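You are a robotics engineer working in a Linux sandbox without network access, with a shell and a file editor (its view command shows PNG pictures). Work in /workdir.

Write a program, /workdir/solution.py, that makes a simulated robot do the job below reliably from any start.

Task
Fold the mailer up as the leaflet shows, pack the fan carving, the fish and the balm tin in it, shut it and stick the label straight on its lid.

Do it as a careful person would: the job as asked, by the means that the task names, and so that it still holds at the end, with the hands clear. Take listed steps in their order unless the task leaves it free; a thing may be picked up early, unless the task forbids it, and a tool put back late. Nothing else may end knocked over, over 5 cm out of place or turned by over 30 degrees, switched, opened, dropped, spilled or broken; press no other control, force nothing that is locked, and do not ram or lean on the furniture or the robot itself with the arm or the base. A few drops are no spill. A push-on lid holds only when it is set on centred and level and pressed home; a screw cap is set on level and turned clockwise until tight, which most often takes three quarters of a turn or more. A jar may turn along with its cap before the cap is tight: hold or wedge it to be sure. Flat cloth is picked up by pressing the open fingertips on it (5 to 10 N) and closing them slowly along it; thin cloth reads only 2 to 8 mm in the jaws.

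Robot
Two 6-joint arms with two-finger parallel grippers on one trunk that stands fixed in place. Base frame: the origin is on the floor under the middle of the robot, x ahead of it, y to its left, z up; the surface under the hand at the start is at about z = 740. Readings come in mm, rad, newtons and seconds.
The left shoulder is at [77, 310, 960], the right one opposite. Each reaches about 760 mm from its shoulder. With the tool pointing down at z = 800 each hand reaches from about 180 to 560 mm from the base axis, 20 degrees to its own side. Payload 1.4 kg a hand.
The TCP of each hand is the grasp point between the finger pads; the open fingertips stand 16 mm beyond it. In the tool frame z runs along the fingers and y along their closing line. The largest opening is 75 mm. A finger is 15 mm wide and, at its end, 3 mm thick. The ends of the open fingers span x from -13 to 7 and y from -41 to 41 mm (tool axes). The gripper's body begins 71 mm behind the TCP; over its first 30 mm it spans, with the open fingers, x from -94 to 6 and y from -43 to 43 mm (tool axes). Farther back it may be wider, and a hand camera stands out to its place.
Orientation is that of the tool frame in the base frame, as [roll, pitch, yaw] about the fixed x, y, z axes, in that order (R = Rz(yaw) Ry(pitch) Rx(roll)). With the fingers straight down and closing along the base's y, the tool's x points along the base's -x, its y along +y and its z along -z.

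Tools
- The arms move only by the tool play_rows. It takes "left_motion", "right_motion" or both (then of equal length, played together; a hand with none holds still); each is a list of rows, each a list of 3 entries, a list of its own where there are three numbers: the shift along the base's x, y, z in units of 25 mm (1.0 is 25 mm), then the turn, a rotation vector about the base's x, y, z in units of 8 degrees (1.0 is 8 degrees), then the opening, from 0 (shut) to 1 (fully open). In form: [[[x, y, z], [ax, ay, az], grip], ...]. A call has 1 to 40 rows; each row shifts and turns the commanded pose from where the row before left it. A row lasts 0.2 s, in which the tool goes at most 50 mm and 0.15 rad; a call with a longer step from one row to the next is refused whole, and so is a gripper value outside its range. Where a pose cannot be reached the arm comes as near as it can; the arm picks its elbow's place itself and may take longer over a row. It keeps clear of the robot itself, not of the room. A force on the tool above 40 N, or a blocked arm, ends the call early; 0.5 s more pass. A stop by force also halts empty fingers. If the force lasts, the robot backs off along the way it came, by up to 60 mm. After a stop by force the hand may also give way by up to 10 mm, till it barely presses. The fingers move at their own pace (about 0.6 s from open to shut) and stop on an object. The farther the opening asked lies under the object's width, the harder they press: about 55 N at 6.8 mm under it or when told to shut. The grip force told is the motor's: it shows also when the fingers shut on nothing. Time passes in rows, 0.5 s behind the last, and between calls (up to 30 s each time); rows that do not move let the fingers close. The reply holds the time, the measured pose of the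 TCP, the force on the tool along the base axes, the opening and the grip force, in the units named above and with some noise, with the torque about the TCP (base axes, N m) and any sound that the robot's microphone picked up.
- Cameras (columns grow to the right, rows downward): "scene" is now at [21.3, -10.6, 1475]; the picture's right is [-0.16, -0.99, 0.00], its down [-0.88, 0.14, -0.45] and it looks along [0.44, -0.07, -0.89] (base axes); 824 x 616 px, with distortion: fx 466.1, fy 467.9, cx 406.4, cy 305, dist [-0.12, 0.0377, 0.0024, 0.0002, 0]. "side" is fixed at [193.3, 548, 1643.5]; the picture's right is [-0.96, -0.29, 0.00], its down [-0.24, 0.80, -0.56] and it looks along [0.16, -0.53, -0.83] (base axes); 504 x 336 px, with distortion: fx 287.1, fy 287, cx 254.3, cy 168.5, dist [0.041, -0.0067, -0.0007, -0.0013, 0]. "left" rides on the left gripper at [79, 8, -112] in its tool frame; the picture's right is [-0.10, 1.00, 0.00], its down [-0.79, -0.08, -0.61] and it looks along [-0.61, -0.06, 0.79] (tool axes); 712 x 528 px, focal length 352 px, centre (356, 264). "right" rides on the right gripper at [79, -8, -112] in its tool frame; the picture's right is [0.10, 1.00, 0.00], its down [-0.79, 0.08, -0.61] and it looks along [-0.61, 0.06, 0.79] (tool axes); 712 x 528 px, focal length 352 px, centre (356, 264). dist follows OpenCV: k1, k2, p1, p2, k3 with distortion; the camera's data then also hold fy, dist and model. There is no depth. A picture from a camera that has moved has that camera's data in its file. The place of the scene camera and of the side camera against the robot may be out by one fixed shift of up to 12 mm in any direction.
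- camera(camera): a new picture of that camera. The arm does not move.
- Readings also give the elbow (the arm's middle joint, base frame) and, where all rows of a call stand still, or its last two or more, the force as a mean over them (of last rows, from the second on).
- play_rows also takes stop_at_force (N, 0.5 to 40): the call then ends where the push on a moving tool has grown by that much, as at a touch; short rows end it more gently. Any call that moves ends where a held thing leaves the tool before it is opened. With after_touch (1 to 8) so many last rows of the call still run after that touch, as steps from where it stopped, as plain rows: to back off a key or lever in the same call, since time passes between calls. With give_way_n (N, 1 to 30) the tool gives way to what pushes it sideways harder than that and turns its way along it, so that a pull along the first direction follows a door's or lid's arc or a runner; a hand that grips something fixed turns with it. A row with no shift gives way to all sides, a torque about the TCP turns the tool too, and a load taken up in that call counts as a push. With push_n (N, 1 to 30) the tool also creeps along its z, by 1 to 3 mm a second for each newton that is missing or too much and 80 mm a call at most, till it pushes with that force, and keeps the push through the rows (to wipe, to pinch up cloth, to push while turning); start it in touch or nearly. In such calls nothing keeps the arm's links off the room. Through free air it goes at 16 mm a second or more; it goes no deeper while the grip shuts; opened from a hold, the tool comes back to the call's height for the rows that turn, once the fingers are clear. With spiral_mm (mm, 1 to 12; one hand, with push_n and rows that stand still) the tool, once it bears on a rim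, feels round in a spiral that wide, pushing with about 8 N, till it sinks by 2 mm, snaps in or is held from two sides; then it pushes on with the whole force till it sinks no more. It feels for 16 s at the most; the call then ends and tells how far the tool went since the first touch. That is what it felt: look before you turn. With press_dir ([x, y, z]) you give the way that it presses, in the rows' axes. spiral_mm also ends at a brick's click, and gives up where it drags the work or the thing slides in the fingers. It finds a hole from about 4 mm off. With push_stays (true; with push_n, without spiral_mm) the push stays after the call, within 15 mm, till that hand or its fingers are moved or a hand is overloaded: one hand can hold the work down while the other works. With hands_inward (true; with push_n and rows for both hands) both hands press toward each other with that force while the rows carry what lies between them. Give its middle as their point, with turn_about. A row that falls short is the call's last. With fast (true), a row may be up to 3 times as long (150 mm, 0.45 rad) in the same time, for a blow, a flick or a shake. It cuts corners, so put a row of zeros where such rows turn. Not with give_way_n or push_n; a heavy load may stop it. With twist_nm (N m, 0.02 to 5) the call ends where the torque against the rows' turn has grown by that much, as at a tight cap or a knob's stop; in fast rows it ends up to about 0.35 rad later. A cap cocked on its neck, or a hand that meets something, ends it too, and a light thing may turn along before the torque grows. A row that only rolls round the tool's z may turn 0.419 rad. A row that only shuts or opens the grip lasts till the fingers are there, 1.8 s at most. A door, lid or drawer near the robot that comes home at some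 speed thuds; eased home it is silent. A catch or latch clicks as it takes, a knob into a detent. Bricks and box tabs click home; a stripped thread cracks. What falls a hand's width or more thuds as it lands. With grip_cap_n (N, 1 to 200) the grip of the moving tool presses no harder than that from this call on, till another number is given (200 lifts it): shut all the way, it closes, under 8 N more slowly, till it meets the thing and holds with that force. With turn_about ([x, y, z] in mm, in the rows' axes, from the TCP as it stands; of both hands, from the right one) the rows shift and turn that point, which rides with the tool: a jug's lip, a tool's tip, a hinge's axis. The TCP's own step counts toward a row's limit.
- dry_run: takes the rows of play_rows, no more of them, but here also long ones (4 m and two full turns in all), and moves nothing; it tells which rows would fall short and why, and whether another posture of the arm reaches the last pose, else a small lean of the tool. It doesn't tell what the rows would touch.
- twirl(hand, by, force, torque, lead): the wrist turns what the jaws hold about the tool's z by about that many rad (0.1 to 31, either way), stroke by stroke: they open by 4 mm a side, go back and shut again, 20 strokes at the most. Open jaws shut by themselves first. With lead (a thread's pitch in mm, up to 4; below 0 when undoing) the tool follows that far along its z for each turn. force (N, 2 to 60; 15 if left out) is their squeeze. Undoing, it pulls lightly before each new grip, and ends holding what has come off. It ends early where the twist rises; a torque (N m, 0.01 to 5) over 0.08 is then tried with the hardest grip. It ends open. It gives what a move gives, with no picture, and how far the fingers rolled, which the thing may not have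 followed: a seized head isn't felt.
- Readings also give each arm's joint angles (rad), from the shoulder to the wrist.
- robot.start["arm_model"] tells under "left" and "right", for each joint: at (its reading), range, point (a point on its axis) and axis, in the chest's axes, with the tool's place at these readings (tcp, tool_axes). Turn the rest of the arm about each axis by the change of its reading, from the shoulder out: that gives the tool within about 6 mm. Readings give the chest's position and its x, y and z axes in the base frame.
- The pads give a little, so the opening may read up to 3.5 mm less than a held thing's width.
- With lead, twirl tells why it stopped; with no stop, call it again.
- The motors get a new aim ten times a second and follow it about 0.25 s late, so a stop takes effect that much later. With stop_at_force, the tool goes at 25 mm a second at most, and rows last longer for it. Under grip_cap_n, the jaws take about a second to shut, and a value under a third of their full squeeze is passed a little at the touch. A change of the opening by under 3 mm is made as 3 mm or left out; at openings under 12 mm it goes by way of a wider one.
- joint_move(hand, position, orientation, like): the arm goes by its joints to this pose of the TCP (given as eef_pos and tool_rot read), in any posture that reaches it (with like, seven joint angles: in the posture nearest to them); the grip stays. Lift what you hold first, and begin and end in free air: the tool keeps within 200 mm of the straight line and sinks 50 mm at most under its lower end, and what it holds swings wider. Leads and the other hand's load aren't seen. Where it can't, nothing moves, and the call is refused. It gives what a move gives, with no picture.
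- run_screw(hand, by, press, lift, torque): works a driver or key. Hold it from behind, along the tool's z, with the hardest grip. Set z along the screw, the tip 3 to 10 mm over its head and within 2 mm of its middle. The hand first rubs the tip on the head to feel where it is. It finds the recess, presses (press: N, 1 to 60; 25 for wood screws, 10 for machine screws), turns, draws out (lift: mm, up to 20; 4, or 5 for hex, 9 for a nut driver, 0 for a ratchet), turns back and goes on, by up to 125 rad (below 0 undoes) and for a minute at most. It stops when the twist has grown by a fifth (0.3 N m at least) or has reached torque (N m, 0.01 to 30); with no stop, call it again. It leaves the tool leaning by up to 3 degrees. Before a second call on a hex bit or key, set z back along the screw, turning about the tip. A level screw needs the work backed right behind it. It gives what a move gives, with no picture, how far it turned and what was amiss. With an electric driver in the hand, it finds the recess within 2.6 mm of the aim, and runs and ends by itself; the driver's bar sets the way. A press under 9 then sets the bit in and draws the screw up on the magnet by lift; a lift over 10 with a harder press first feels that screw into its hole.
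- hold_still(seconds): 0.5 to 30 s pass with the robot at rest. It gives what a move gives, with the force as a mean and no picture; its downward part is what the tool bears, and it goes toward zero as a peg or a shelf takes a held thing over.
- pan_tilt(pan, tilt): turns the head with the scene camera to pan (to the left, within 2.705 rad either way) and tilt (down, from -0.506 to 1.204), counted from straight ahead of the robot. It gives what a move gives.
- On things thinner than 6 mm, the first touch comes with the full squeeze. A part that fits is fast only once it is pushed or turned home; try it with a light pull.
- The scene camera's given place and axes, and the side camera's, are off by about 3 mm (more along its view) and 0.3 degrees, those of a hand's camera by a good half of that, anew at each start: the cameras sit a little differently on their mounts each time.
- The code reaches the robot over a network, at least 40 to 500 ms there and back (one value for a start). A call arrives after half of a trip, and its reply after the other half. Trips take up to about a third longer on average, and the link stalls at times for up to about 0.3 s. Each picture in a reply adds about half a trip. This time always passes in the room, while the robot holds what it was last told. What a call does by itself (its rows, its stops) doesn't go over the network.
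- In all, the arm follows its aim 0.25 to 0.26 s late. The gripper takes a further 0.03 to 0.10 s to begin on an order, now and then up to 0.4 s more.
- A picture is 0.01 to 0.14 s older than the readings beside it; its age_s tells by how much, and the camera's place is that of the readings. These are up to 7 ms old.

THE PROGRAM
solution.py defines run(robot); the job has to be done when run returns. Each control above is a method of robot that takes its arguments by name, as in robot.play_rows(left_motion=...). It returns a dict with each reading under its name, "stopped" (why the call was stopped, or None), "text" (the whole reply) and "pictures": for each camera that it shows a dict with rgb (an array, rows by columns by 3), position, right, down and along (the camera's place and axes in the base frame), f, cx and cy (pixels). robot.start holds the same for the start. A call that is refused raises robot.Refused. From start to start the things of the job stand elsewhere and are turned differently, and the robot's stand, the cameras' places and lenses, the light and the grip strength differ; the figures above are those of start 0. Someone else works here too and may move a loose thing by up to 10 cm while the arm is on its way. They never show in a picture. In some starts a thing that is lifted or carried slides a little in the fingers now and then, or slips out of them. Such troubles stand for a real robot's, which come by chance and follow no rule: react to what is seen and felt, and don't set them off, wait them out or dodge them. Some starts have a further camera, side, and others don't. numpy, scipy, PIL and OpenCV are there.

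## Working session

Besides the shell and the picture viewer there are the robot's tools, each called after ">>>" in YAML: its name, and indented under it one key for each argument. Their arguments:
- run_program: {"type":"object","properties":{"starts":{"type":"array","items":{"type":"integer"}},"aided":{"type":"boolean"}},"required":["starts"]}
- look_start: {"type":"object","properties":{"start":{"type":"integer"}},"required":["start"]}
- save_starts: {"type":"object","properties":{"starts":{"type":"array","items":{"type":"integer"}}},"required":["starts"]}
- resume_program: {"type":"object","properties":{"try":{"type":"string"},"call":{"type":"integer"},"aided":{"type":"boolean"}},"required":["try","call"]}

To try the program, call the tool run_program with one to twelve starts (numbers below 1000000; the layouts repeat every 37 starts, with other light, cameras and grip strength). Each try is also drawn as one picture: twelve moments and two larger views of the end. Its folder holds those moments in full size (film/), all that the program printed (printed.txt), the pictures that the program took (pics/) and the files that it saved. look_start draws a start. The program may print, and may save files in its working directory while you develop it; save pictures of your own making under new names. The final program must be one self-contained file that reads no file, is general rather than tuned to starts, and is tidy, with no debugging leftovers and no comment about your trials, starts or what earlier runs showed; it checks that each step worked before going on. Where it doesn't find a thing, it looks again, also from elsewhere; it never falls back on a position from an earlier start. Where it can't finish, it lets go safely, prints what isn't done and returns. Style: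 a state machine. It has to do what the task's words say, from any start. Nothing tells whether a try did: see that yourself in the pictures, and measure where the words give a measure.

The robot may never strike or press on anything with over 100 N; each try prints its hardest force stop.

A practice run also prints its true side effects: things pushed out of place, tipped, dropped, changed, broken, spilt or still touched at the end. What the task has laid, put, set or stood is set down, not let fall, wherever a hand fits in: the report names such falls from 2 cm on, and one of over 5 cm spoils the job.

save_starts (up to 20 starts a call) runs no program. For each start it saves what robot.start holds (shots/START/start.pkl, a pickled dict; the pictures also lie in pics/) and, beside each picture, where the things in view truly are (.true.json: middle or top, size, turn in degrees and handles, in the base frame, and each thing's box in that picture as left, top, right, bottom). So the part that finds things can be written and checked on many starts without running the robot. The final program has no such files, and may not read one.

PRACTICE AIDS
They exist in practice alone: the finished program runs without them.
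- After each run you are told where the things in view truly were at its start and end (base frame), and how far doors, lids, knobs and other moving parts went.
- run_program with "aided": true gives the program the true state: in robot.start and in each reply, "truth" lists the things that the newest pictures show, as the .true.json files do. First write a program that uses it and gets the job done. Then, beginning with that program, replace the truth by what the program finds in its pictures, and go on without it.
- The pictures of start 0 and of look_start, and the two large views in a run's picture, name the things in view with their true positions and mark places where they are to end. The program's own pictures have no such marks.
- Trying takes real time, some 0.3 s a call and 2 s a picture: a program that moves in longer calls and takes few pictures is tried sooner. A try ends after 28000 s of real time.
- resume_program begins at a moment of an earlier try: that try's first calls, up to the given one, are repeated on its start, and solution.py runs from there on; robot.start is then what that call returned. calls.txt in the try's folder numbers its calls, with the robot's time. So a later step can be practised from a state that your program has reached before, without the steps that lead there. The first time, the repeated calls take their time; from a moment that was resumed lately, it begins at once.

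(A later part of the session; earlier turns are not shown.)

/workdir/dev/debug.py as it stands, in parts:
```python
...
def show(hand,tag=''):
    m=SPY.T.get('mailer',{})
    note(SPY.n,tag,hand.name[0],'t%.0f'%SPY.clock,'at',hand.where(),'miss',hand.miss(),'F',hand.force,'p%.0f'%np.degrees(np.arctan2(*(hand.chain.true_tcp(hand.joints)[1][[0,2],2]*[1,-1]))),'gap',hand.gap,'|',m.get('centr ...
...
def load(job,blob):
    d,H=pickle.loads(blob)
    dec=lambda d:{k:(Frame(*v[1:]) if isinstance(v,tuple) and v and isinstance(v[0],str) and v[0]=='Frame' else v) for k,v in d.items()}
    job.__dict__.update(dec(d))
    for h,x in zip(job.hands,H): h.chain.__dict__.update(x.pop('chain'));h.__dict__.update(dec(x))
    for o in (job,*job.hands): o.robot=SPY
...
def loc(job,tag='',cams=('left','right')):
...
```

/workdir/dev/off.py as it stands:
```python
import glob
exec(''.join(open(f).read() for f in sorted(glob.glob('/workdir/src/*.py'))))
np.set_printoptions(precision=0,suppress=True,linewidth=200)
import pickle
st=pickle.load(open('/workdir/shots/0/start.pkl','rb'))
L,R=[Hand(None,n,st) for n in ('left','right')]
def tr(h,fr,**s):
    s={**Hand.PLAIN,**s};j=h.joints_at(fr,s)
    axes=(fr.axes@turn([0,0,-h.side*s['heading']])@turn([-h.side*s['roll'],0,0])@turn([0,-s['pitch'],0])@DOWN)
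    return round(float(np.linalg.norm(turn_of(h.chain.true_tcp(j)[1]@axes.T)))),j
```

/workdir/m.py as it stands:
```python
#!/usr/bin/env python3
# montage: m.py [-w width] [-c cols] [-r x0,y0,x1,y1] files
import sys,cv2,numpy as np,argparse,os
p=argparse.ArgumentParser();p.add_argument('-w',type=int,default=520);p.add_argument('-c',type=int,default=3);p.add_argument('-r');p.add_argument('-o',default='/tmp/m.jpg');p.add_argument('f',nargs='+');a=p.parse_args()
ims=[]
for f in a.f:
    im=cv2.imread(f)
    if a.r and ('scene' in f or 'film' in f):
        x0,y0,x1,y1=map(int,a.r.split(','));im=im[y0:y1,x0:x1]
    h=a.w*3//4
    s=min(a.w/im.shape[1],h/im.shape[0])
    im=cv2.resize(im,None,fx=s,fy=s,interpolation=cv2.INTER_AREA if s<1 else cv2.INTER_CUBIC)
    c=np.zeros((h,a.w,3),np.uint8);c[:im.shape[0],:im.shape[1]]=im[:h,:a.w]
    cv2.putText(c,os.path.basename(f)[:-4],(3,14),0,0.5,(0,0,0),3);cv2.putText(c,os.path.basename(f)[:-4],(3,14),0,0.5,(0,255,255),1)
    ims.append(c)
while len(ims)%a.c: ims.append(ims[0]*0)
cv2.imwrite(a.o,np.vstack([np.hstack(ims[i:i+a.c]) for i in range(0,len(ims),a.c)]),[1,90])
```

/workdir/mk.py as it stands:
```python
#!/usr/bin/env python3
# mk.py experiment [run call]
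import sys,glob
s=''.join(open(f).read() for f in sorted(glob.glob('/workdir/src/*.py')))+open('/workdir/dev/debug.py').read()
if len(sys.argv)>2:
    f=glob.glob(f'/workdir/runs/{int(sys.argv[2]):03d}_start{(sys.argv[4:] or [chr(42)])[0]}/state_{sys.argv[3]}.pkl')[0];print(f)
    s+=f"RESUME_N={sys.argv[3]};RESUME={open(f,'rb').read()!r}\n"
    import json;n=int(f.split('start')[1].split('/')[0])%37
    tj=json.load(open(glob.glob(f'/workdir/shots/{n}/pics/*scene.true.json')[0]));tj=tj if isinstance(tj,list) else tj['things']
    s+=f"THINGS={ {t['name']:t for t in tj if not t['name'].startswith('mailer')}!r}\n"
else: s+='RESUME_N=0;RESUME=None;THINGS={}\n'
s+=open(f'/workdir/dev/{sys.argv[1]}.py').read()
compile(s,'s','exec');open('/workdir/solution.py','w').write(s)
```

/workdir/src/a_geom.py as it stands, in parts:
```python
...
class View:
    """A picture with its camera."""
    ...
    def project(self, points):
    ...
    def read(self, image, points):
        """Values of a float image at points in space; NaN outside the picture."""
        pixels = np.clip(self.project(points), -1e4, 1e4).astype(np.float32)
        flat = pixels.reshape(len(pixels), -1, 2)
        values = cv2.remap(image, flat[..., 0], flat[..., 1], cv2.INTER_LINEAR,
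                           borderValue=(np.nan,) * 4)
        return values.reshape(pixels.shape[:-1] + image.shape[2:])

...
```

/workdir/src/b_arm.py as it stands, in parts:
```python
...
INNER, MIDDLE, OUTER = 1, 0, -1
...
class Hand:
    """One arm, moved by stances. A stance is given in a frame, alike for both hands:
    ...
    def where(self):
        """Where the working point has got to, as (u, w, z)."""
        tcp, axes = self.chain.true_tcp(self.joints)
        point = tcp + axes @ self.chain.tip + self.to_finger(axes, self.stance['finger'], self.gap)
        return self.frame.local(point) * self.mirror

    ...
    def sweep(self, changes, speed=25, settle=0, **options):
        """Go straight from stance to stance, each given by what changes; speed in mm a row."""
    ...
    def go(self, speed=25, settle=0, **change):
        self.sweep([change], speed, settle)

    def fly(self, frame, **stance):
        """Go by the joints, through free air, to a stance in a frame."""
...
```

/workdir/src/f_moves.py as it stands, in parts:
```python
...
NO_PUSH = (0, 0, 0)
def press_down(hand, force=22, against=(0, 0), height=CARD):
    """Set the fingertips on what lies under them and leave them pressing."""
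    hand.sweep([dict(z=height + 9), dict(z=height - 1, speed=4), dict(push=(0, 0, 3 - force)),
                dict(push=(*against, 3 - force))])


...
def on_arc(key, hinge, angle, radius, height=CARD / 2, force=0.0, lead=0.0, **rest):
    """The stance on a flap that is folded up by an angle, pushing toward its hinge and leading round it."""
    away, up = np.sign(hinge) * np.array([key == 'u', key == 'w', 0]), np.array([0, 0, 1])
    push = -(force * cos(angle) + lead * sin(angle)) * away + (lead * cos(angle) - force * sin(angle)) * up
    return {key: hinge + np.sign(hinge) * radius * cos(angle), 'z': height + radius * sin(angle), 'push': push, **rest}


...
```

```bash
cd /workdir; for s in 20 26; do echo "## $s"; sed -n '/saved .* dragged/,/saved .* ears/p' runs/071_start$s/out.txt | grep -vE "NEAR|ear90|ear165|released" | cut -c1-190; done; echo; grep -E "table|lifted|released" runs/050_start5/out.txt | head -3 | cut -c1-190
```

```text
## 20
== saved 84 dragged t110
91 LOC held 311 -171 -0 moved [ 0.1 -0. ] 
97 table 0.4 r t127 at [-37.2 257.2   0.4] miss [-1.2 -0.8  0.4] F [-3.9  1.4  8.7] p8 gap 70.1 | [320.0, -171.0, 741.0] -90.0 0 
99 lifted r t132 at [-39.5 179.1  75.9] miss [-3.5 -2.6 -2.6] F [ 3.1 -1.4 -1.3] p7 gap 70.1 | [320.0, -171.0, 741.0] -90.0 0 Ro=1
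102 LOC started 311 -171 -0 moved [0. 0.] Ro=1
109 table -1.2 r t143 at [ 87.6 157.8  -1.2] miss [-0.4 -0.7 -1.2] F [-4.6  0.   6.1] p-0 gap 60.0 | [320.0, -171.0, 741.0] -90.0 0 Ro=1
111 lifted r t148 at [ 88.6 120.6  49.8] miss [ 0.6  4.1 -3.8] F [ 0.8 -4.3  3.1] p-0 gap 60.5 | [320.0, -171.0, 741.0] -90.0 0 Rbe=61 Ro=1
119 ear done r t160 at [ 87.  128.4  90.2] miss [-1.  -1.6  0.2] F [ 1.   0.2 -1.6] p0 gap 19.7 | [320.0, -171.0, 741.0] -90.0 0 Rbe=87
126 LOC back ear 311 -172 0 moved [-0.  -0.4] Rbe=87
132 table -0.5 r t174 at [-84.7 159.1  -0.5] miss [-0.7  0.6 -0.5] F [ 1.4 -0.8 11.5] p-14 gap 59.5 | [320.0, -171.0, 741.0] -90.0 0 
134 lifted r t180 at [-82.8 116.7  52.2] miss [ 1.2  0.1 -2.1] F [ 0.2 -3.5  1.4] p-13 gap 60.0 | [320.0, -172.0, 741.0] -90.0 0 Rfe=66
142 ear done r t192 at [-83.8 129.2  89.7] miss [ 0.2 -0.8 -0.3] F [-0.1 -1.4 -2.3] p-14 gap 19.7 | [320.0, -172.0, 741.0] -90.0 0 Rfe=88
145 LOC front ear 311 -172 0 moved [-0.  -0.3] Rfe=88
152 LOC held 311 -172 0 moved [0.  0.1] Rbe=87 Rfe=88
158 table -1.8 l t214 at [-37.9 259.7  -1.8] miss [-1.9  1.7 -1.8] F [-2.9  3.   4.6] p8 gap 69.6 | [320.0, -171.0, 741.0] -90.0 0 Rbe=87 Rfe=88
160 lifted l t219 at [-37.7 184.3  71. ] miss [-1.7  2.6 -5.4] F [-2.8  5.3 -0.1] p8 gap 69.6 | [320.0, -172.0, 741.0] -90.0 0 Rbe=87 Rfe=88
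163 LOC started 311 -172 0 moved [0. 0.] Rbe=87 Rfe=88
170 table -0.5 l t230 at [ 85.6 158.5  -0.5] miss [-2.4 -0.  -0.5] F [-2.6  2.8  6.8] p-0 gap 59.5 | [320.0, -171.0, 741.0] -90.0 0 Rbe=87 Rfe=88
172 lifted l t235 at [ 85.3 130.   46.3] miss [-2.7 13.4 -8. ] F [ 8.2 -1.9  2.5] p2 gap 59.8 | [320.0, -171.0, 741.0] -90.0 0 Lbe=51 Rbe=87 Rfe=88
180 ear done l t247 at [ 89.6 127.7  90.3] miss [ 1.6 -2.3  0.3] F [-6.2  6.   0. ] p0 gap 19.9 | [321.0, -171.0, 741.0] -90.0 0 Lbe=88 Rbe=87 Rfe=88
187 LOC back ear 311 -171 0 moved [0.2 0.4] Lbe=88 Rbe=87 Rfe=88
193 table -0.6 l t261 at [-84.  157.9  -0.6] miss [-0.  -0.6 -0.6] F [-2.8  4.4  6. ] p-14 gap 60.0 | [321.0, -171.0, 741.0] -90.0 0 Rbe=87 Rfe=88
195 lifted l t267 at [-82.6 122.6  50.9] miss [ 1.4  6.1 -3.3] F [-2.7  8.3  3.9] p-13 gap 60.2 | [321.0, -171.0, 741.0] -90.0 0 Lfe=63 Rbe=87 Rfe=88
203 ear done l t279 at [-84.1 128.2  90.5] miss [-0.1 -1.8  0.5] F [-2.3  3.7 -1.2] p-14 gap 19.4 | [321.0, -171.0, 741.0] -90.0 0 Lfe=89 Rbe=87 Rfe=88
206 LOC front ear 311 -171 0 moved [0.3 0.6] Lfe=89 Rbe=87 Rfe=88
== saved 208 ears t286
## 26
== saved 103 dragged t102
110 LOC held 356 -116 -1 moved [-0.2 -0. ] Rt=1
116 table -0.8 r t115 at [-37.2 257.1  -0.8] miss [-1.2 -0.9 -0.8] F [ 3.1 -0.1  9.8] p8 gap 70.1 | [352.0, -114.0, 741.0] -91.0 0 Rt=1
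118 lifted r t120 at [-36.5 186.2  74. ] miss [-0.5  4.5 -3.4] F [ 1.7 -1.4 -3.8] p8 gap 70.4 | [352.0, -114.0, 741.0] -91.0 0 Ri=62 Ro=4 Rt=19
121 LOC started 356 -116 -1 moved [ 0.4 -0.2] Ri=52 Ro=12 Rt=14
128 table -0.2 r t127 at [ 87.4 157.   -0.2] miss [-0.6 -1.5 -0.2] F [-3.7 -0.4 10.4] p-0 gap 60.5 | [352.0, -114.0, 741.0] -91.0 0 Ri=28 Rt=4
130 lifted r t132 at [ 87.4 123.6  49.6] miss [-0.6  7.1 -5. ] F [ 1.5 -4.7  3.2] p0 gap 60.8 | [352.0, -114.0, 741.0] -91.0 0 Rbe=58 Ri=28 Rt=4
138 ear done r t142 at [ 89.1 128.2  88.3] miss [ 1.1 -1.8 -1.7] F [ 1.7 -1.1 -2.3] p0 gap 20.5 | [352.0, -115.0, 741.0] -91.0 0 Rbe=88 Ri=28 Rt=4
145 LOC back ear 357 -117 -1 moved [ 0.2 -0.6] Rbe=88 Ri=28 Rt=4
151 table -0.3 r t152 at [-83.2 158.4  -0.3] miss [ 0.8 -0.1 -0.3] F [4.7 0.3 7.8] p-14 gap 60.5 | [352.0, -115.0, 741.0] -91.0 0 Ri=28 Rt=4
153 lifted r t157 at [-82.2 119.6  51.6] miss [ 1.8  3.  -2.9] F [ 1.3 -4.1  2.7] p-13 gap 60.8 | [352.0, -115.0, 741.0] -91.0 0 Rfe=66 Ri=28 Rt=4
161 ear done r t167 at [-83.  127.4  89.5] miss [ 1.  -2.6 -0.5] F [-0.9 -0.9 -2.6] p-14 gap 20.1 | [353.0, -115.0, 741.0] -91.0 0 Rfe=88 Ri=28 Rt=4
164 LOC front ear 357 -117 -1 moved [ 0.2 -0.2] Rfe=88 Ri=28 Rt=4
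171 LOC held 357 -117 -1 moved [-0.  0.] Rbe=88 Rfe=88 Ri=28 Rt=4
177 table -1.8 l t184 at [-37.7 258.8  -1.8] miss [-1.7  0.8 -1.8] F [-1.  -0.1  2.8] p8 gap 69.8 | [353.0, -115.0, 741.0] -91.0 0 Rbe=88 Rfe=88 Rt=4
179 lifted l t189 at [-37.4 183.   70.4] miss [-1.4  1.3 -6. ] F [-2.9  3.6  1.1] p8 gap 69.8 | [353.0, -115.0, 741.0] -91.0 0 Li=2 Lt=2 Rbe=88 Rfe=88 Rt=4
182 LOC started 357 -117 -1 moved [0. 0.] Li=2 Lt=2 Rbe=88 Rfe=88 Rt=4
189 table -0.7 l t198 at [ 87.8 157.9  -0.7] miss [-0.2 -0.6 -0.7] F [-4.   0.9  7.8] p-0 gap 59.8 | [353.0, -115.0, 741.0] -91.0 0 Li=2 Lt=2 Rbe=88 Rfe=88 Rt=4
191 lifted l t203 at [ 86.8 125.9  48. ] miss [-1.2  9.3 -6.1] F [-2.2  5.7  2.7] p2 gap 60.1 | [353.0, -115.0, 741.0] -91.0 0 Lbe=54 Li=2 Lt=2 Rbe=88 Rfe=88 Rt=4
199 ear done l t213 at [ 87.6 130.3  90.5] miss [-0.4  0.3  0.5] F [-0.5  0.9  1.1] p-0 gap 20.1 | [353.0, -114.0, 741.0] -91.0 0 Lbe=87 Lt=2 Rbe=88 Rfe=88 Rt=4
206 LOC back ear 358 -116 -1 moved [0.8 0.8] Lbe=87 Li=2 Lt=2 Rbe=88 Rfe=88 Rt=4
212 table -1.0 l t224 at [-82.7 158.4  -1. ] miss [ 1.3 -0.1 -1. ] F [ 0.2 -0.2  7.9] p-14 gap 60.1 | [353.0, -114.0, 741.0] -91.0 0 Li=2 Lt=2 Rbe=88 Rfe=88 Rt=4
214 lifted l t228 at [-83.  122.9  49.7] miss [ 1.   6.3 -4.1] F [-0.6  7.5  3.9] p-13 gap 60.5 | [353.0, -114.0, 741.0] -91.0 0 Lfe=59 Lt=2 Rbe=88 Rfe=88 Ri=28 Rt=4
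222 ear done l t238 at [-83.2 127.1  90.1] miss [ 0.8 -2.9  0.1] F [-0.8  0.7 -1.8] p-14 gap 19.8 | [353.0, -114.0, 741.0] -91.0 0 Lfe=87 Lt=2 Rbe=88 Rfe=88 Ri=28 Rt=4
225 LOC front ear 358 -116 -1 moved [-0.   0.2] Lfe=87 Li=2 Lt=2 Rbe=88 Rfe=88 Ri=28 Rt=4
== saved 227 ears t244

94 table 7.1 r t130 at [ -3.8 259.4   7.1] miss [-3.8  3.4  7.1] F [-10.    9.4  36. ] p-1 gap 68.9 | [309.0, -18.0, 741.0] -89.0 0 
96 lifted r t135 at [ -0.  183.1  79.2] miss [-0.   1.5 -4.2] F [-4.3 -2.   0.5] p0 gap 70.0 | [310.0, -18.0, 741.0] -89.0 0 
98 released r t137 at [ -0.6 193.2  92.5] miss [-0.6  1.6 -0.1] F [ 0.8  0.  -2.2] p0 gap 70.0 | [310.0, -18.0, 741.0] -89.0 0 
```

```bash
cd /workdir; for s in 050_start28 050_start5 071_start22 071_start23; do echo "## $s"; sed -n '/saved .* dragged/,/saved .* ears/p' runs/$s/out.txt | grep -E "table|lifted|STOP|NEAR" | cut -c1-190; done
```

```text
## 050_start28
112 table -0.3 r t113 at [  0.4 255.4  -0.3] miss [ 0.4 -0.6 -0.3] F [ 2.   1.3 10.1] p-0 gap 69.6 | [302.0, -123.0, 741.0] -88.0 0 Rt=1
114 lifted r t118 at [  0.8 182.7  72.6] miss [ 0.8  1.2 -3.3] F [ 0.7 -2.3 -1.3] p-0 gap 69.9 | [302.0, -123.0, 741.0] -88.0 0 Ri=71 Ro=2 Rt=15
122 table -0.4 r t124 at [ 87.8 157.4  -0.4] miss [-0.2 -1.1 -0.4] F [-2.1 -0.7  7. ] p-0 gap 59.9 | [302.0, -123.0, 741.0] -88.0 0 Rt=1 Ri=35
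124 lifted r t129 at [ 88.  120.8  51.8] miss [-0.   4.2 -2.6] F [ 1.2 -5.2  2.8] p-0 gap 60.3 | [302.0, -123.0, 741.0] -88.0 0 Rbe=64 Rt=1 Ri=35
144 table -0.5 r t150 at [-83.8 158.7  -0.5] miss [ 0.2  0.2 -0.5] F [ 0.5 -0.1 10.9] p-14 gap 59.6 | [303.0, -124.0, 741.0] -88.0 0 Rt=1 Ri=35
146 lifted r t154 at [-82.3 118.9  53. ] miss [ 1.7  2.4 -1.3] F [-0.7 -2.6  0.8] p-14 gap 59.9 | [303.0, -124.0, 741.0] -88.0 0 Rfe=67 Rt=1 Ri=35
168 table -0.4 l t181 at [  0.1 256.6  -0.4] miss [ 0.1  0.6 -0.4] F [-3.   1.7  4.3] p0 gap 69.6 | [303.0, -124.0, 741.0] -88.0 0 Rbe=90 Rt=1 Rfe=88
170 lifted l t186 at [  1.  190.4  71.6] miss [ 1.   8.8 -4.2] F [-2.8  4.8  2.4] p1 gap 69.9 | [303.0, -124.0, 741.0] -88.0 0 Li=21 Rbe=90 Lt=56 Rt=1 Rfe=88
178 table -0.5 l t192 at [ 86.1 157.6  -0.5] miss [-1.9 -0.9 -0.5] F [ 4.8 -2.6  8.4] p-0 gap 59.6 | [305.0, -122.0, 741.0] -89.0 0 Rbe=90 Lt=30 Li=6 Rt=1 Rfe=88
180 lifted l t197 at [ 90.6 108.1  46.7] miss [ 2.6 -8.4 -7.7] F [-5.8  5.3  1.4] p1 gap 59.6 | [305.0, -122.0, 741.0] -89.0 0 Rbe=90 Lbe=14 Rt=1 Lt=30 Rfe=88
200 table -0.3 l t217 at [-84.7 157.6  -0.3] miss [-0.7 -0.9 -0.3] F [-2.   3.2  7.3] p-14 gap 60.3 | [305.0, -122.0, 741.0] -89.0 0 Rfe=88 Lt=30 Li=6 Rbe=90 Rt=1
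202 lifted l t222 at [-82.4 119.3  51.7] miss [ 1.6  2.8 -2.8] F [-3.7  7.2  2.7] p-13 gap 60.7 | [305.0, -122.0, 741.0] -89.0 0 Lfe=63 Rfe=88 Rbe=90 Rt=1 Lt=30 Li=6
## 050_start5
  NEAR 92 right feeder 4 step 3/4 finger
  NEAR 92 right label 8 step 3/4 finger
  NEAR 94 right feeder -5 step 3/5 finger
  NEAR 94 right label 3 step 3/5 finger
94 table 7.1 r t130 at [ -3.8 259.4   7.1] miss [-3.8  3.4  7.1] F [-10.    9.4  36. ] p-1 gap 68.9 | [309.0, -18.0, 741.0] -89.0 0 
  NEAR 96 right feeder 0 step 1/20 finger
  NEAR 96 right label 6 step 0/20 finger
96 lifted r t135 at [ -0.  183.1  79.2] miss [-0.   1.5 -4.2] F [-4.3 -2.   0.5] p0 gap 70.0 | [310.0, -18.0, 741.0] -89.0 0 
104 table -0.3 r t144 at [ 86.9 160.4  -0.3] miss [-1.1  1.9 -0.3] F [1.6 0.6 7.2] p0 gap 59.9 | [310.0, -18.0, 741.0] -89.0 0 
106 lifted r t149 at [ 86.7 123.1  50.2] miss [-1.3  6.5 -4.3] F [-2.6 -6.7  4.4] p0 gap 60.2 | [310.0, -18.0, 741.0] -89.0 0 Rbe=61
126 table 0.1 r t175 at [-85.1 159.8   0.1] miss [-1.1  1.3  0.1] F [ 0.9 -2.1  8.9] p-14 gap 60.2 | [310.0, -19.0, 741.0] -89.0 0 
128 lifted r t180 at [-83.1 119.9  52.1] miss [ 0.9  3.4 -2.8] F [-0.6 -5.5  5. ] p-13 gap 60.5 | [310.0, -19.0, 741.0] -89.0 0 Rfe=66
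  NEAR 148 left tray 12 step 3/4 finger
  NEAR 150 left tray 7 step 3/5 finger
150 table -0.5 l t212 at [ -1.1 257.4  -0.5] miss [-1.1  1.4 -0.5] F [ 3.4 -0.4  9.5] p-0 gap 70.0 | [310.0, -19.0, 742.0] -89.0 0 Rbe=88 Rfe=89
  NEAR 152 left tray 8 step 0/20 finger
152 lifted l t217 at [ -0.2 192.   71.7] miss [-0.2 10.5 -4. ] F [-2.9  4.2  1.5] p0 gap 70.3 | [310.0, -19.0, 742.0] -89.0 0 Li=18 Rbe=88 Lt=56 Lo=1 Rfe=89
160 table -1.5 l t226 at [ 86.6 159.8  -1.5] miss [-1.4  1.3 -1.5] F [ 1.6 -0.8  7.3] p-0 gap 60.2 | [313.0, -16.0, 742.0] -91.0 0 Rbe=88 Lt=30 Li=4 Rfe=89
162 lifted l t231 at [ 85.6 122.9  47.4] miss [-2.4  6.4 -5.9] F [-3.7  5.6  3.7] p-1 gap 60.5 | [314.0, -16.0, 742.0] -91.0 0 Lbe=58 Rbe=88 Lt=30 Li=4 Rfe=89
182 table -0.4 l t257 at [-84.5 159.   -0.4] miss [-0.5  0.5 -0.4] F [ 0.2  1.4 10.8] p-14 gap 59.4 | [314.0, -16.0, 741.0] -91.0 0 Rfe=89 Lt=30 Li=4 Rbe=88
184 lifted l t262 at [-82.8 120.3  50.5] miss [ 1.2  3.8 -3.9] F [1.  3.2 4.5] p-14 gap 59.9 | [314.0, -16.0, 741.0] -91.0 0 Lfe=63 Rfe=89 Rbe=88 Lt=30 Li=4
## 071_start22
97 table -0.4 r t100 at [-36.9 257.7  -0.4] miss [-0.9 -0.3 -0.4] F [-1.9  1.1 16.8] p8 gap 69.8 | [347.0, 32.0, 741.0] -92.0 0 
99 lifted r t105 at [-39.5 186.1  73.8] miss [-3.5  4.4 -4. ] F [-3.4 -3.   0.8] p7 gap 69.8 | [347.0, 32.0, 741.0] -92.0 0 Ri=1 Rt=2
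109 table -0.8 r t112 at [ 87.6 158.1  -0.8] miss [-0.4 -0.4 -0.8] F [-1.4 -0.5  7.3] p-0 gap 59.8 | [347.0, 32.0, 741.0] -92.0 0 Ri=1 Rt=2
111 lifted r t117 at [ 86.6 121.6  49.3] miss [-1.4  5.  -4.7] F [-5.  -6.3  3.7] p-1 gap 60.1 | [347.0, 32.0, 741.0] -92.0 0 Rbe=60 Rt=2
132 table -0.3 r t137 at [-84.3 158.4  -0.3] miss [-0.3 -0.1 -0.3] F [5.5 2.  7.9] p-14 gap 59.8 | [347.0, 32.0, 741.0] -92.0 0 Ri=1 Rt=2
134 lifted r t141 at [-81.5 121.4  50.8] miss [ 2.5  4.8 -3.7] F [-2.6 -6.8  4.7] p-13 gap 60.1 | [347.0, 32.0, 741.0] -92.0 0 Rfe=62 Rt=2
158 table -2.2 l t168 at [-37.2 258.   -2.2] miss [-1.2 -0.  -2.2] F [0.3 0.5 2.5] p8 gap 70.2 | [347.0, 32.0, 741.0] -92.0 0 Rbe=86 Rfe=87 Rt=2
160 lifted l t173 at [-37.1 180.7  71.3] miss [-1.1 -1.  -4.7] F [-4.2  2.1  1. ] p8 gap 70.2 | [347.0, 32.0, 741.0] -92.0 0 Rbe=86 Rfe=87 Rt=2
170 table -3.0 l t180 at [ 87.9 158.3  -3. ] miss [-0.1 -0.2 -3. ] F [-5.3  1.   8. ] p-0 gap 60.1 | [347.0, 32.0, 741.0] -92.0 0 Rbe=86 Rfe=87 Rt=2
172 lifted l t185 at [ 87.4 121.6  46. ] miss [-0.6  5.  -5.8] F [-1.7  5.8  5.3] p-1 gap 60.5 | [347.0, 32.0, 741.0] -92.0 0 Lbe=58 Rbe=86 Rfe=87 Rt=2
193 table -2.4 l t205 at [-83.1 159.2  -2.4] miss [ 0.9  0.7 -2.4] F [-2.6  0.8  5.2] p-14 gap 60.1 | [347.0, 32.0, 741.0] -92.0 0 Rbe=86 Rfe=87 Rt=2
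195 lifted l t210 at [-82.5 120.8  47.9] miss [ 1.5  4.2 -4.6] F [-1.   5.2  5.1] p-14 gap 60.5 | [347.0, 32.0, 741.0] -92.0 0 Lfe=60 Rbe=86 Rfe=87 Ri=1 Rt=2
## 071_start23
97 table 3.0 r t99 at [-38.8 256.5   3. ] miss [-2.8 -1.5  3. ] F [ 1.3 -0.6  8.5] p8 gap 70.4 | [305.0, -23.0, 741.0] -93.0 0 
99 lifted r t104 at [-35.1 180.3  81.3] miss [ 0.9 -1.4  0.1] F [-3.8 -2.1 -0.2] p9 gap 70.4 | [305.0, -23.0, 741.0] -93.0 0 
109 table 0.7 r t111 at [ 88.  157.1   0.7] miss [ 0.  -1.4  0.7] F [-2.5 -1.2  1.3] p0 gap 60.0 | [306.0, -23.0, 741.0] -93.0 0 
111 lifted r t116 at [ 93.6 105.6  52.5] miss [  5.6 -10.9  -3. ] F [-5.  -2.4  0.7] p1 gap 60.0 | [306.0, -23.0, 741.0] -93.0 0 
  NEAR 115 right feeder 3 step 4/16 body
132 table 1.1 r t135 at [-81.8 154.5   1.1] miss [ 2.2 -4.   1.1] F [-0.6 -0.2  3.4] p-13 gap 60.0 | [306.0, -24.0, 741.0] -93.0 0 
134 lifted r t140 at [-73.9 102.   53. ] miss [ 10.1 -14.5  -2.9] F [-3.1 -3.4  1.6] p-11 gap 60.0 | [306.0, -24.0, 741.0] -93.0 0 
158 table -0.1 l t166 at [-37.9 258.4  -0.1] miss [-1.9  0.4 -0.1] F [ 2.2 -2.2 17.4] p8 gap 69.6 | [306.0, -24.0, 742.0] -93.0 0 
160 lifted l t171 at [-36.  183.7  73.4] miss [ 0.   2.  -4.7] F [-3.4  1.8  0.6] p8 gap 70.0 | [306.0, -25.0, 742.0] -92.0 0 Lt=-1
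170 table -0.4 l t178 at [ 86.  158.7  -0.4] miss [-2.   0.2 -0.4] F [ 4.8 -1.2  9.7] p-0 gap 60.0 | [306.0, -25.0, 742.0] -92.0 0 Lt=-1
172 lifted l t183 at [ 85.4 120.8  49.4] miss [-2.6  4.3 -5. ] F [-5.6  7.2  4.3] p-0 gap 60.4 | [306.0, -25.0, 742.0] -92.0 0 Lbe=59 Lt=-1
  STOP 178 stopped in row 7 (left hand): the held thing left the tool; the commanded pose is now the measured one
195 table -0.0 l t204 at [-84.1 157.8  -0. ] miss [-0.1 -0.7 -0. ] F [ 3.2  0.2 12.2] p-15 gap 60.0 | [307.0, -25.0, 741.0] -92.0 0 
197 lifted l t209 at [-83.5 118.7  52.1] miss [ 0.5  2.2 -2.7] F [-2.9  5.9  4.6] p-14 gap 60.4 | [307.0, -24.0, 741.0] -92.0 0 Lfe=65
```

```bash
cd /workdir; python3 m.py -w 640 -c 3 runs/071_start20/c10[23]_*.png runs/071_start26/c12[12]_*.png runs/071_start23/c10[23]_*.png
```

```text
(no output)
```

View /tmp/m.jpg

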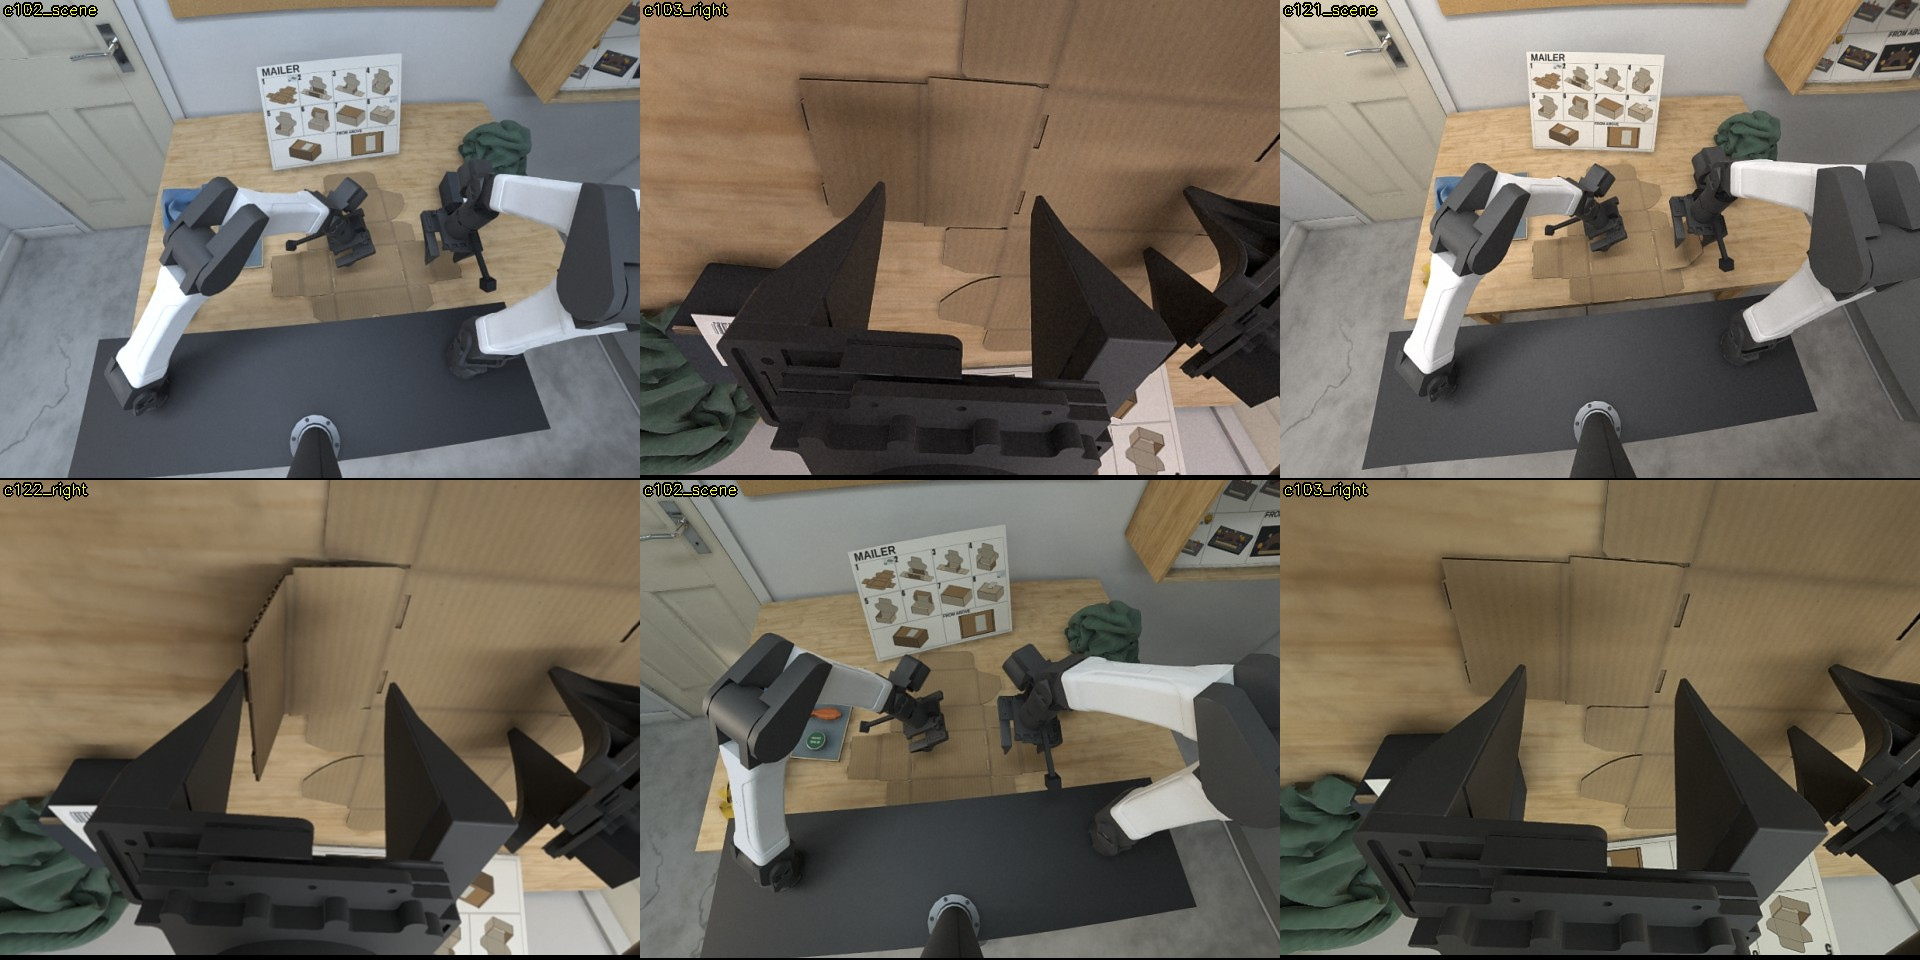

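```bash
cd /workdir; for s in 20 22 23 26; do echo "## $s"; sed -n '1,/saved .* dragged/p' runs/071_start$s/out.txt | cut -c1-220; done; for s in 28 5; do grep -E "survey|^\[" runs/050_start$s/out.txt; done;  python3 m.py -w 480 -c 4 $(ls runs/071_start23/c0[0-6]*_right.png)
```

```text
## 20
survey 8 [1.1 3.1 2.3 0.7 1.5 1.4 1.  3.2] [-0.5 -0.7  1.2  0.6  2.   0.6] [-4.2 -1.4 -2.7] [ 0. -0.  0.]
survey 8 [1.6 4.2 3.5 2.8 1.7 2.8 1.6 4.7] [-1.1 -0.2  1.1 -1.8  2.   0.5] [-8.7  0.   5.3] [-0.  0.  0.]
== saved 64 surveyed t86
65 LOC drag 311 -172 0 moved [-0. -0.] 
   box err [-0.1 -4.2] 0.0
[-2.   0.  15.7] [-2.   0.  17.9]
84 LOC drag 311 -171 0 moved [-0.1  0.8] 
== saved 84 dragged t110
## 22
survey 8 [1.5 2.1 1.7 2.  3.1 1.1 3.9 3.9] [ 1.  -0.   0.8 -3.9 -0.5 -1.4] [-13.6  -1.5   0.6] [-0. -0.  0.]
survey 8 [3.1 2.3 3.9 1.3 3.  2.  1.7 2.8] [ 1.3 -0.2  1.3  4.  -1.2 -1.4] [25.9 -1.2  0.1] [0. 0. 0.]
== saved 64 surveyed t70
65 LOC drag 362 29 -5 moved [-0. -0.] 
   box err [ 1.6 -0. ] -1.6
[-2.  0. 14.] [-2.   0.  16.1]
84 LOC drag 347 34 -2 moved [-15.8   3.6] 
== saved 84 dragged t87
## 23
survey 8 [1.4 2.5 3.3 1.4 3.  1.5 2.9 4. ] [-0.7 -0.8  2.1 -6.1  2.1  1.7] [-5.3  0.4  7.9] [-0. -0.  0.]
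survey 8 [2.3 2.5 3.  1.6 3.6 1.8 2.3 3.2] [-0.2  0.5  0.1 -6.1  0.6 -0.1] [-11.5   2.7   3.7] [-0.  0.  0.]
== saved 64 surveyed t69
65 LOC drag 314 -19 -3 moved [ 0. -0.] 
   box err [ 0.  -5.1] -3.0
[-2.   0.  18.3] [-2.   0.  14.8]
84 LOC drag 314 -19 -3 moved [-0.  -0.1] 
== saved 84 dragged t87
## 26
survey 8 [0.9 2.5 5.  0.9 2.  3.  0.9 2.9] [ 0.1 -1.3  1.6 -2.5  2.   4.1] [-7.3 -9.  -5.2] [0.1 0.  0. ]
survey 8 [3.3 1.7 2.3 2.5 2.  0.5 4.8 4.8] [ 0.5 -1.2  1.9 -3.2  0.2 -3.4] [-0.7 -4.2  5.3] [0. 0. 0.]
== saved 64 surveyed t70
65 LOC drag 413 -121 -10 moved [-0.1 -0. ] 
   box err [23.8  0.9] -2.3
[-2.   0.  14.6] [-2.   0.  19.5]
84 LOC drag 369 -115 -2 moved [-44.5  -1.9] Rt=1
   box err [11.1 -0.2] -0.8
[-2.   0.  13.9] [-2.  0. 20.]
103 LOC drag 356 -116 -1 moved [-12.6  -1.6] Rt=1
== saved 103 dragged t102
survey 8 [1.1 1.7 1.8 0.8 2.3 1.9 1.3 1.8] [-0.1  0.   0.4 -2.9  1.3  0.8] [-0.3 -6.7  3.4] [ 0. -0.  0.]
survey 8 [1.5 1.3 2.4 1.8 2.  2.  3.8 4.3] [-0.  -0.4  0.7  0.9 -1.2 -3.9] [14.9 -1.1  2.2] [0. 0. 0.]
== saved 64 surveyed t70
[-2.  0. 16.] [-2.   0.  17.9]
[-2.   0.  15.9] [-2.   0.  18.4]
[('Li', 58.9), ('Rbe', 86.9), ('Lo', 89.0), ('Lt', 96.5), ('Lbe', 89.5), ('Lfe', 89.4), ('Rfe', 86.7), ('Ro', 0.4), ('B', 87.9), ('Rt', 0.9)]
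[('Li', 57.6), ('Rbe', 85.2), ('Lo', 89.1), ('Lbe', 89.5), ('Lfe', 89.4), ('Lt', 97.4), ('Rfe', 85.6), ('Ro', 0.4), ('B', 87.9), ('Rt', 0.9)]
survey 8 [2.  1.9 3.2 1.8 2.5 2.3 1.5 3.2] [-0.5 -0.5  2.1  1.5  3.1 -2.3] [18.7 -6.3  0.6] [-0. -0.  0.]
survey 8 [1.9 1.7 1.  1.1 2.5 1.6 2.4 2.5] [-0.2 -0.6  1.5  0.3  0.1  0.8] [13.1 -3.1  4.4] [0. 0. 0.]
== saved 64 surveyed t91
[-2.   0.  14.9] [-2.   0.  18.8]
[('Li', 63.9), ('Rbe', 85.0), ('Lo', 89.1), ('Lt', 94.8), ('Lbe', 89.4), ('Lfe', 89.5), ('Rfe', 83.3), ('Ro', 0.3), ('Rt', 0.3), ('B', 86.2)]
[('Li', 57.4), ('Rbe', 83.7), ('Lo', 89.0), ('Lfe', 89.4), ('Lt', 95.2), ('Lbe', 89.4), ('Rfe', 82.8), ('Ro', 0.3), ('Rt', 0.3), ('F', 85.1)]
```

View /tmp/m.jpg

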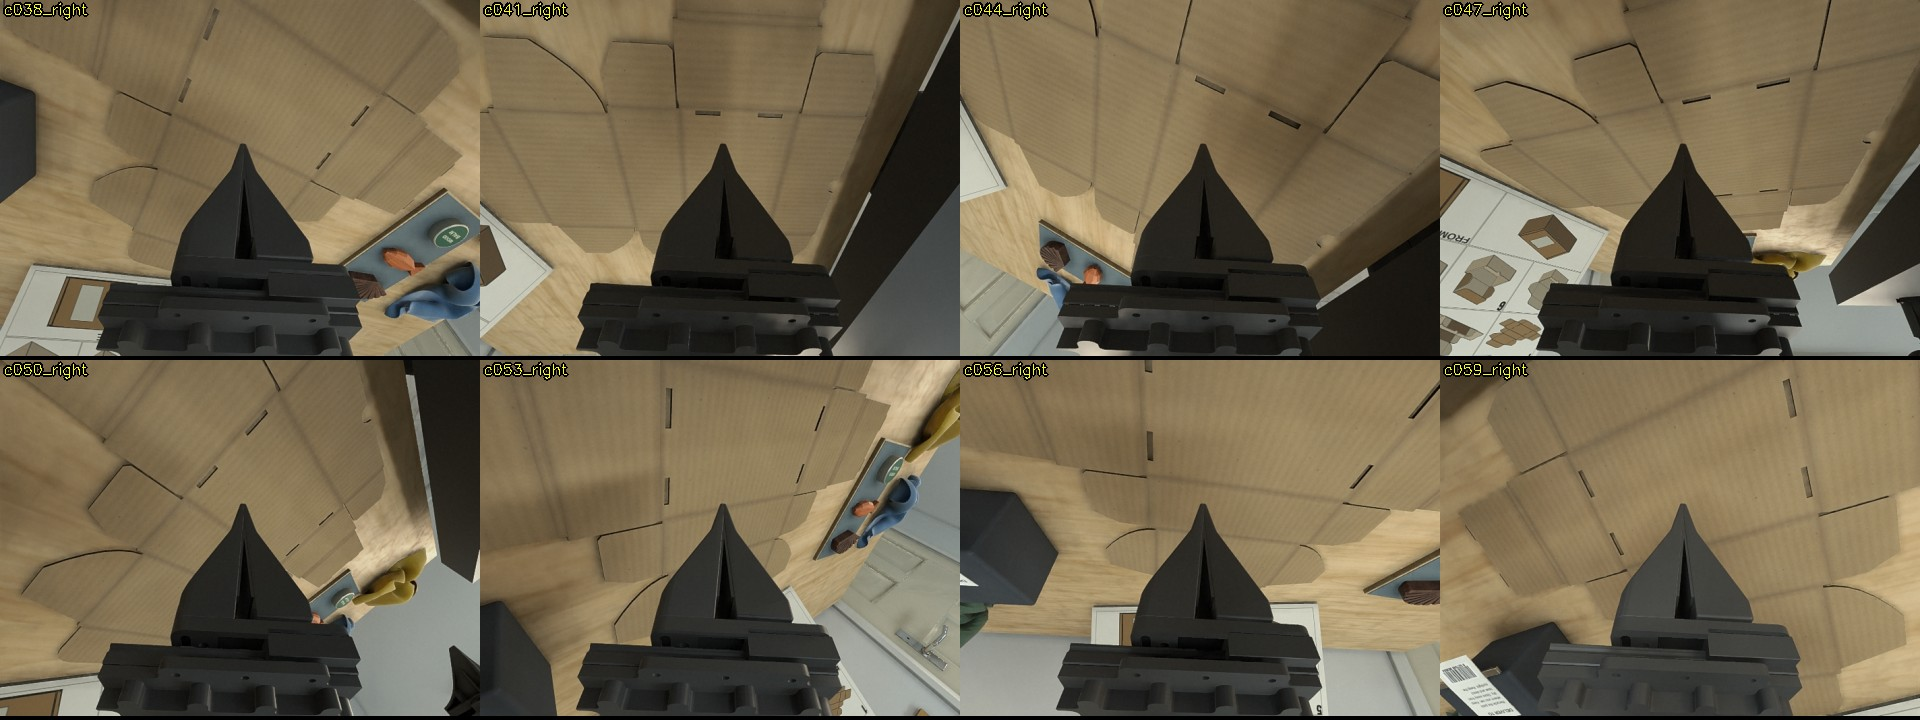

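```bash
cd /workdir; cat > dev/x7.py <<'EOF'
def probe(W,b,u,edge,hinge,pitch,gap=70,roll=4):
    W.go(u=u,w=edge+12,z=16,pitch=pitch,gap=gap,roll=roll,push=NO_PUSH)
    W.sweep([dict(z=7),dict(z=0,speed=3),dict(push=(0,0,-6))]);z1=W.where()[2]
    W.go(push=(0,0,-12));z2=W.where()[2]
    ws=[]
    for f in (5,10,14):
        W.sweep([dict(w=edge,z=z2,push=(0,-f,-d)) for d in (5,7,5)],speed=4);ws.append(W.where()[1])
    z3=W.where()[2]
    W.sweep([on_arc('w',hinge,a,edge-hinge,z2+1.5*(a>0),14) for a in (0,2,5,9)])
    show(W,'u%d p%d z %.1f %.1f %.1f w %s'%(u,pitch,z1,z2,z3,np.array(ws)))
    W.sweep([dict(push=NO_PUSH,w=edge+10),dict(z=20)])
def experiment(job):
    L,R=job.hands
    for H,W in ((L,R),(R,L)):
        b=job.box;W.fly(b,u=0,w=200,z=110)
        H.fly(b,u=20,w=48,z=90,heading=85,pitch=30,gap=74);press_down(H,20,(0,-4))
        b=loc(job,'',());W.fly(b,u=-36,w=250,z=90,roll=4,pitch=8,gap=70,finger=OUTER)
        for u,p in ((-36,8),(-36,0),(-50,0),(-50,-6),(-12,8)): probe(W,b,u,250,175,p)
        W.go(z=30,w=170,u=0);probe(W,b,88,152.5,95,0,60);W.go(z=30);probe(W,b,-84,152.5,95,-14,60)
        W.go(z=90);H.sweep([dict(push=NO_PUSH),dict(z=90),dict(w=120)])
EOF
./mk.py x7 71 84 23
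cat > /tmp/tips.py <<'EOF'
exec(open('/workdir/dev/off.py').read())
np.set_printoptions(precision=1)
ims=[]
for i in (5,20,22,23,26,28):
    st=pickle.load(open(f'/workdir/shots/{i}/start.pkl','rb'))
    row=[]
    for n in ('left','right'):
        h=Hand(None,n,st);v=View(st['pictures'][n])
        for s in (-1,1):
            P=np.array([[x,s*(37.5+y),16] for x in (-9.5,5.5) for y in (0,3)])@h.axes.T+h.tcp
            p=v.project(P);c=np.rint(p[2:].mean(0)).astype(int)
            crop=cv2.resize(v.rgb[c[1]-20:c[1]+20,c[0]-20:c[0]+20,::-1],None,fx=6,fy=6,interpolation=cv2.INTER_CUBIC)
            for q in p: cv2.circle(crop,tuple(np.rint((q-c+20.5)*6).astype(int).tolist()),3,(0,0,255),-1)
            row.append(crop)
    ims.append(np.vstack(row))
cv2.imwrite('/tmp/t.jpg',np.hstack(ims))
EOF
python3 /tmp/tips.py
```

```text
/workdir/runs/071_start23/state_84.pkl
```

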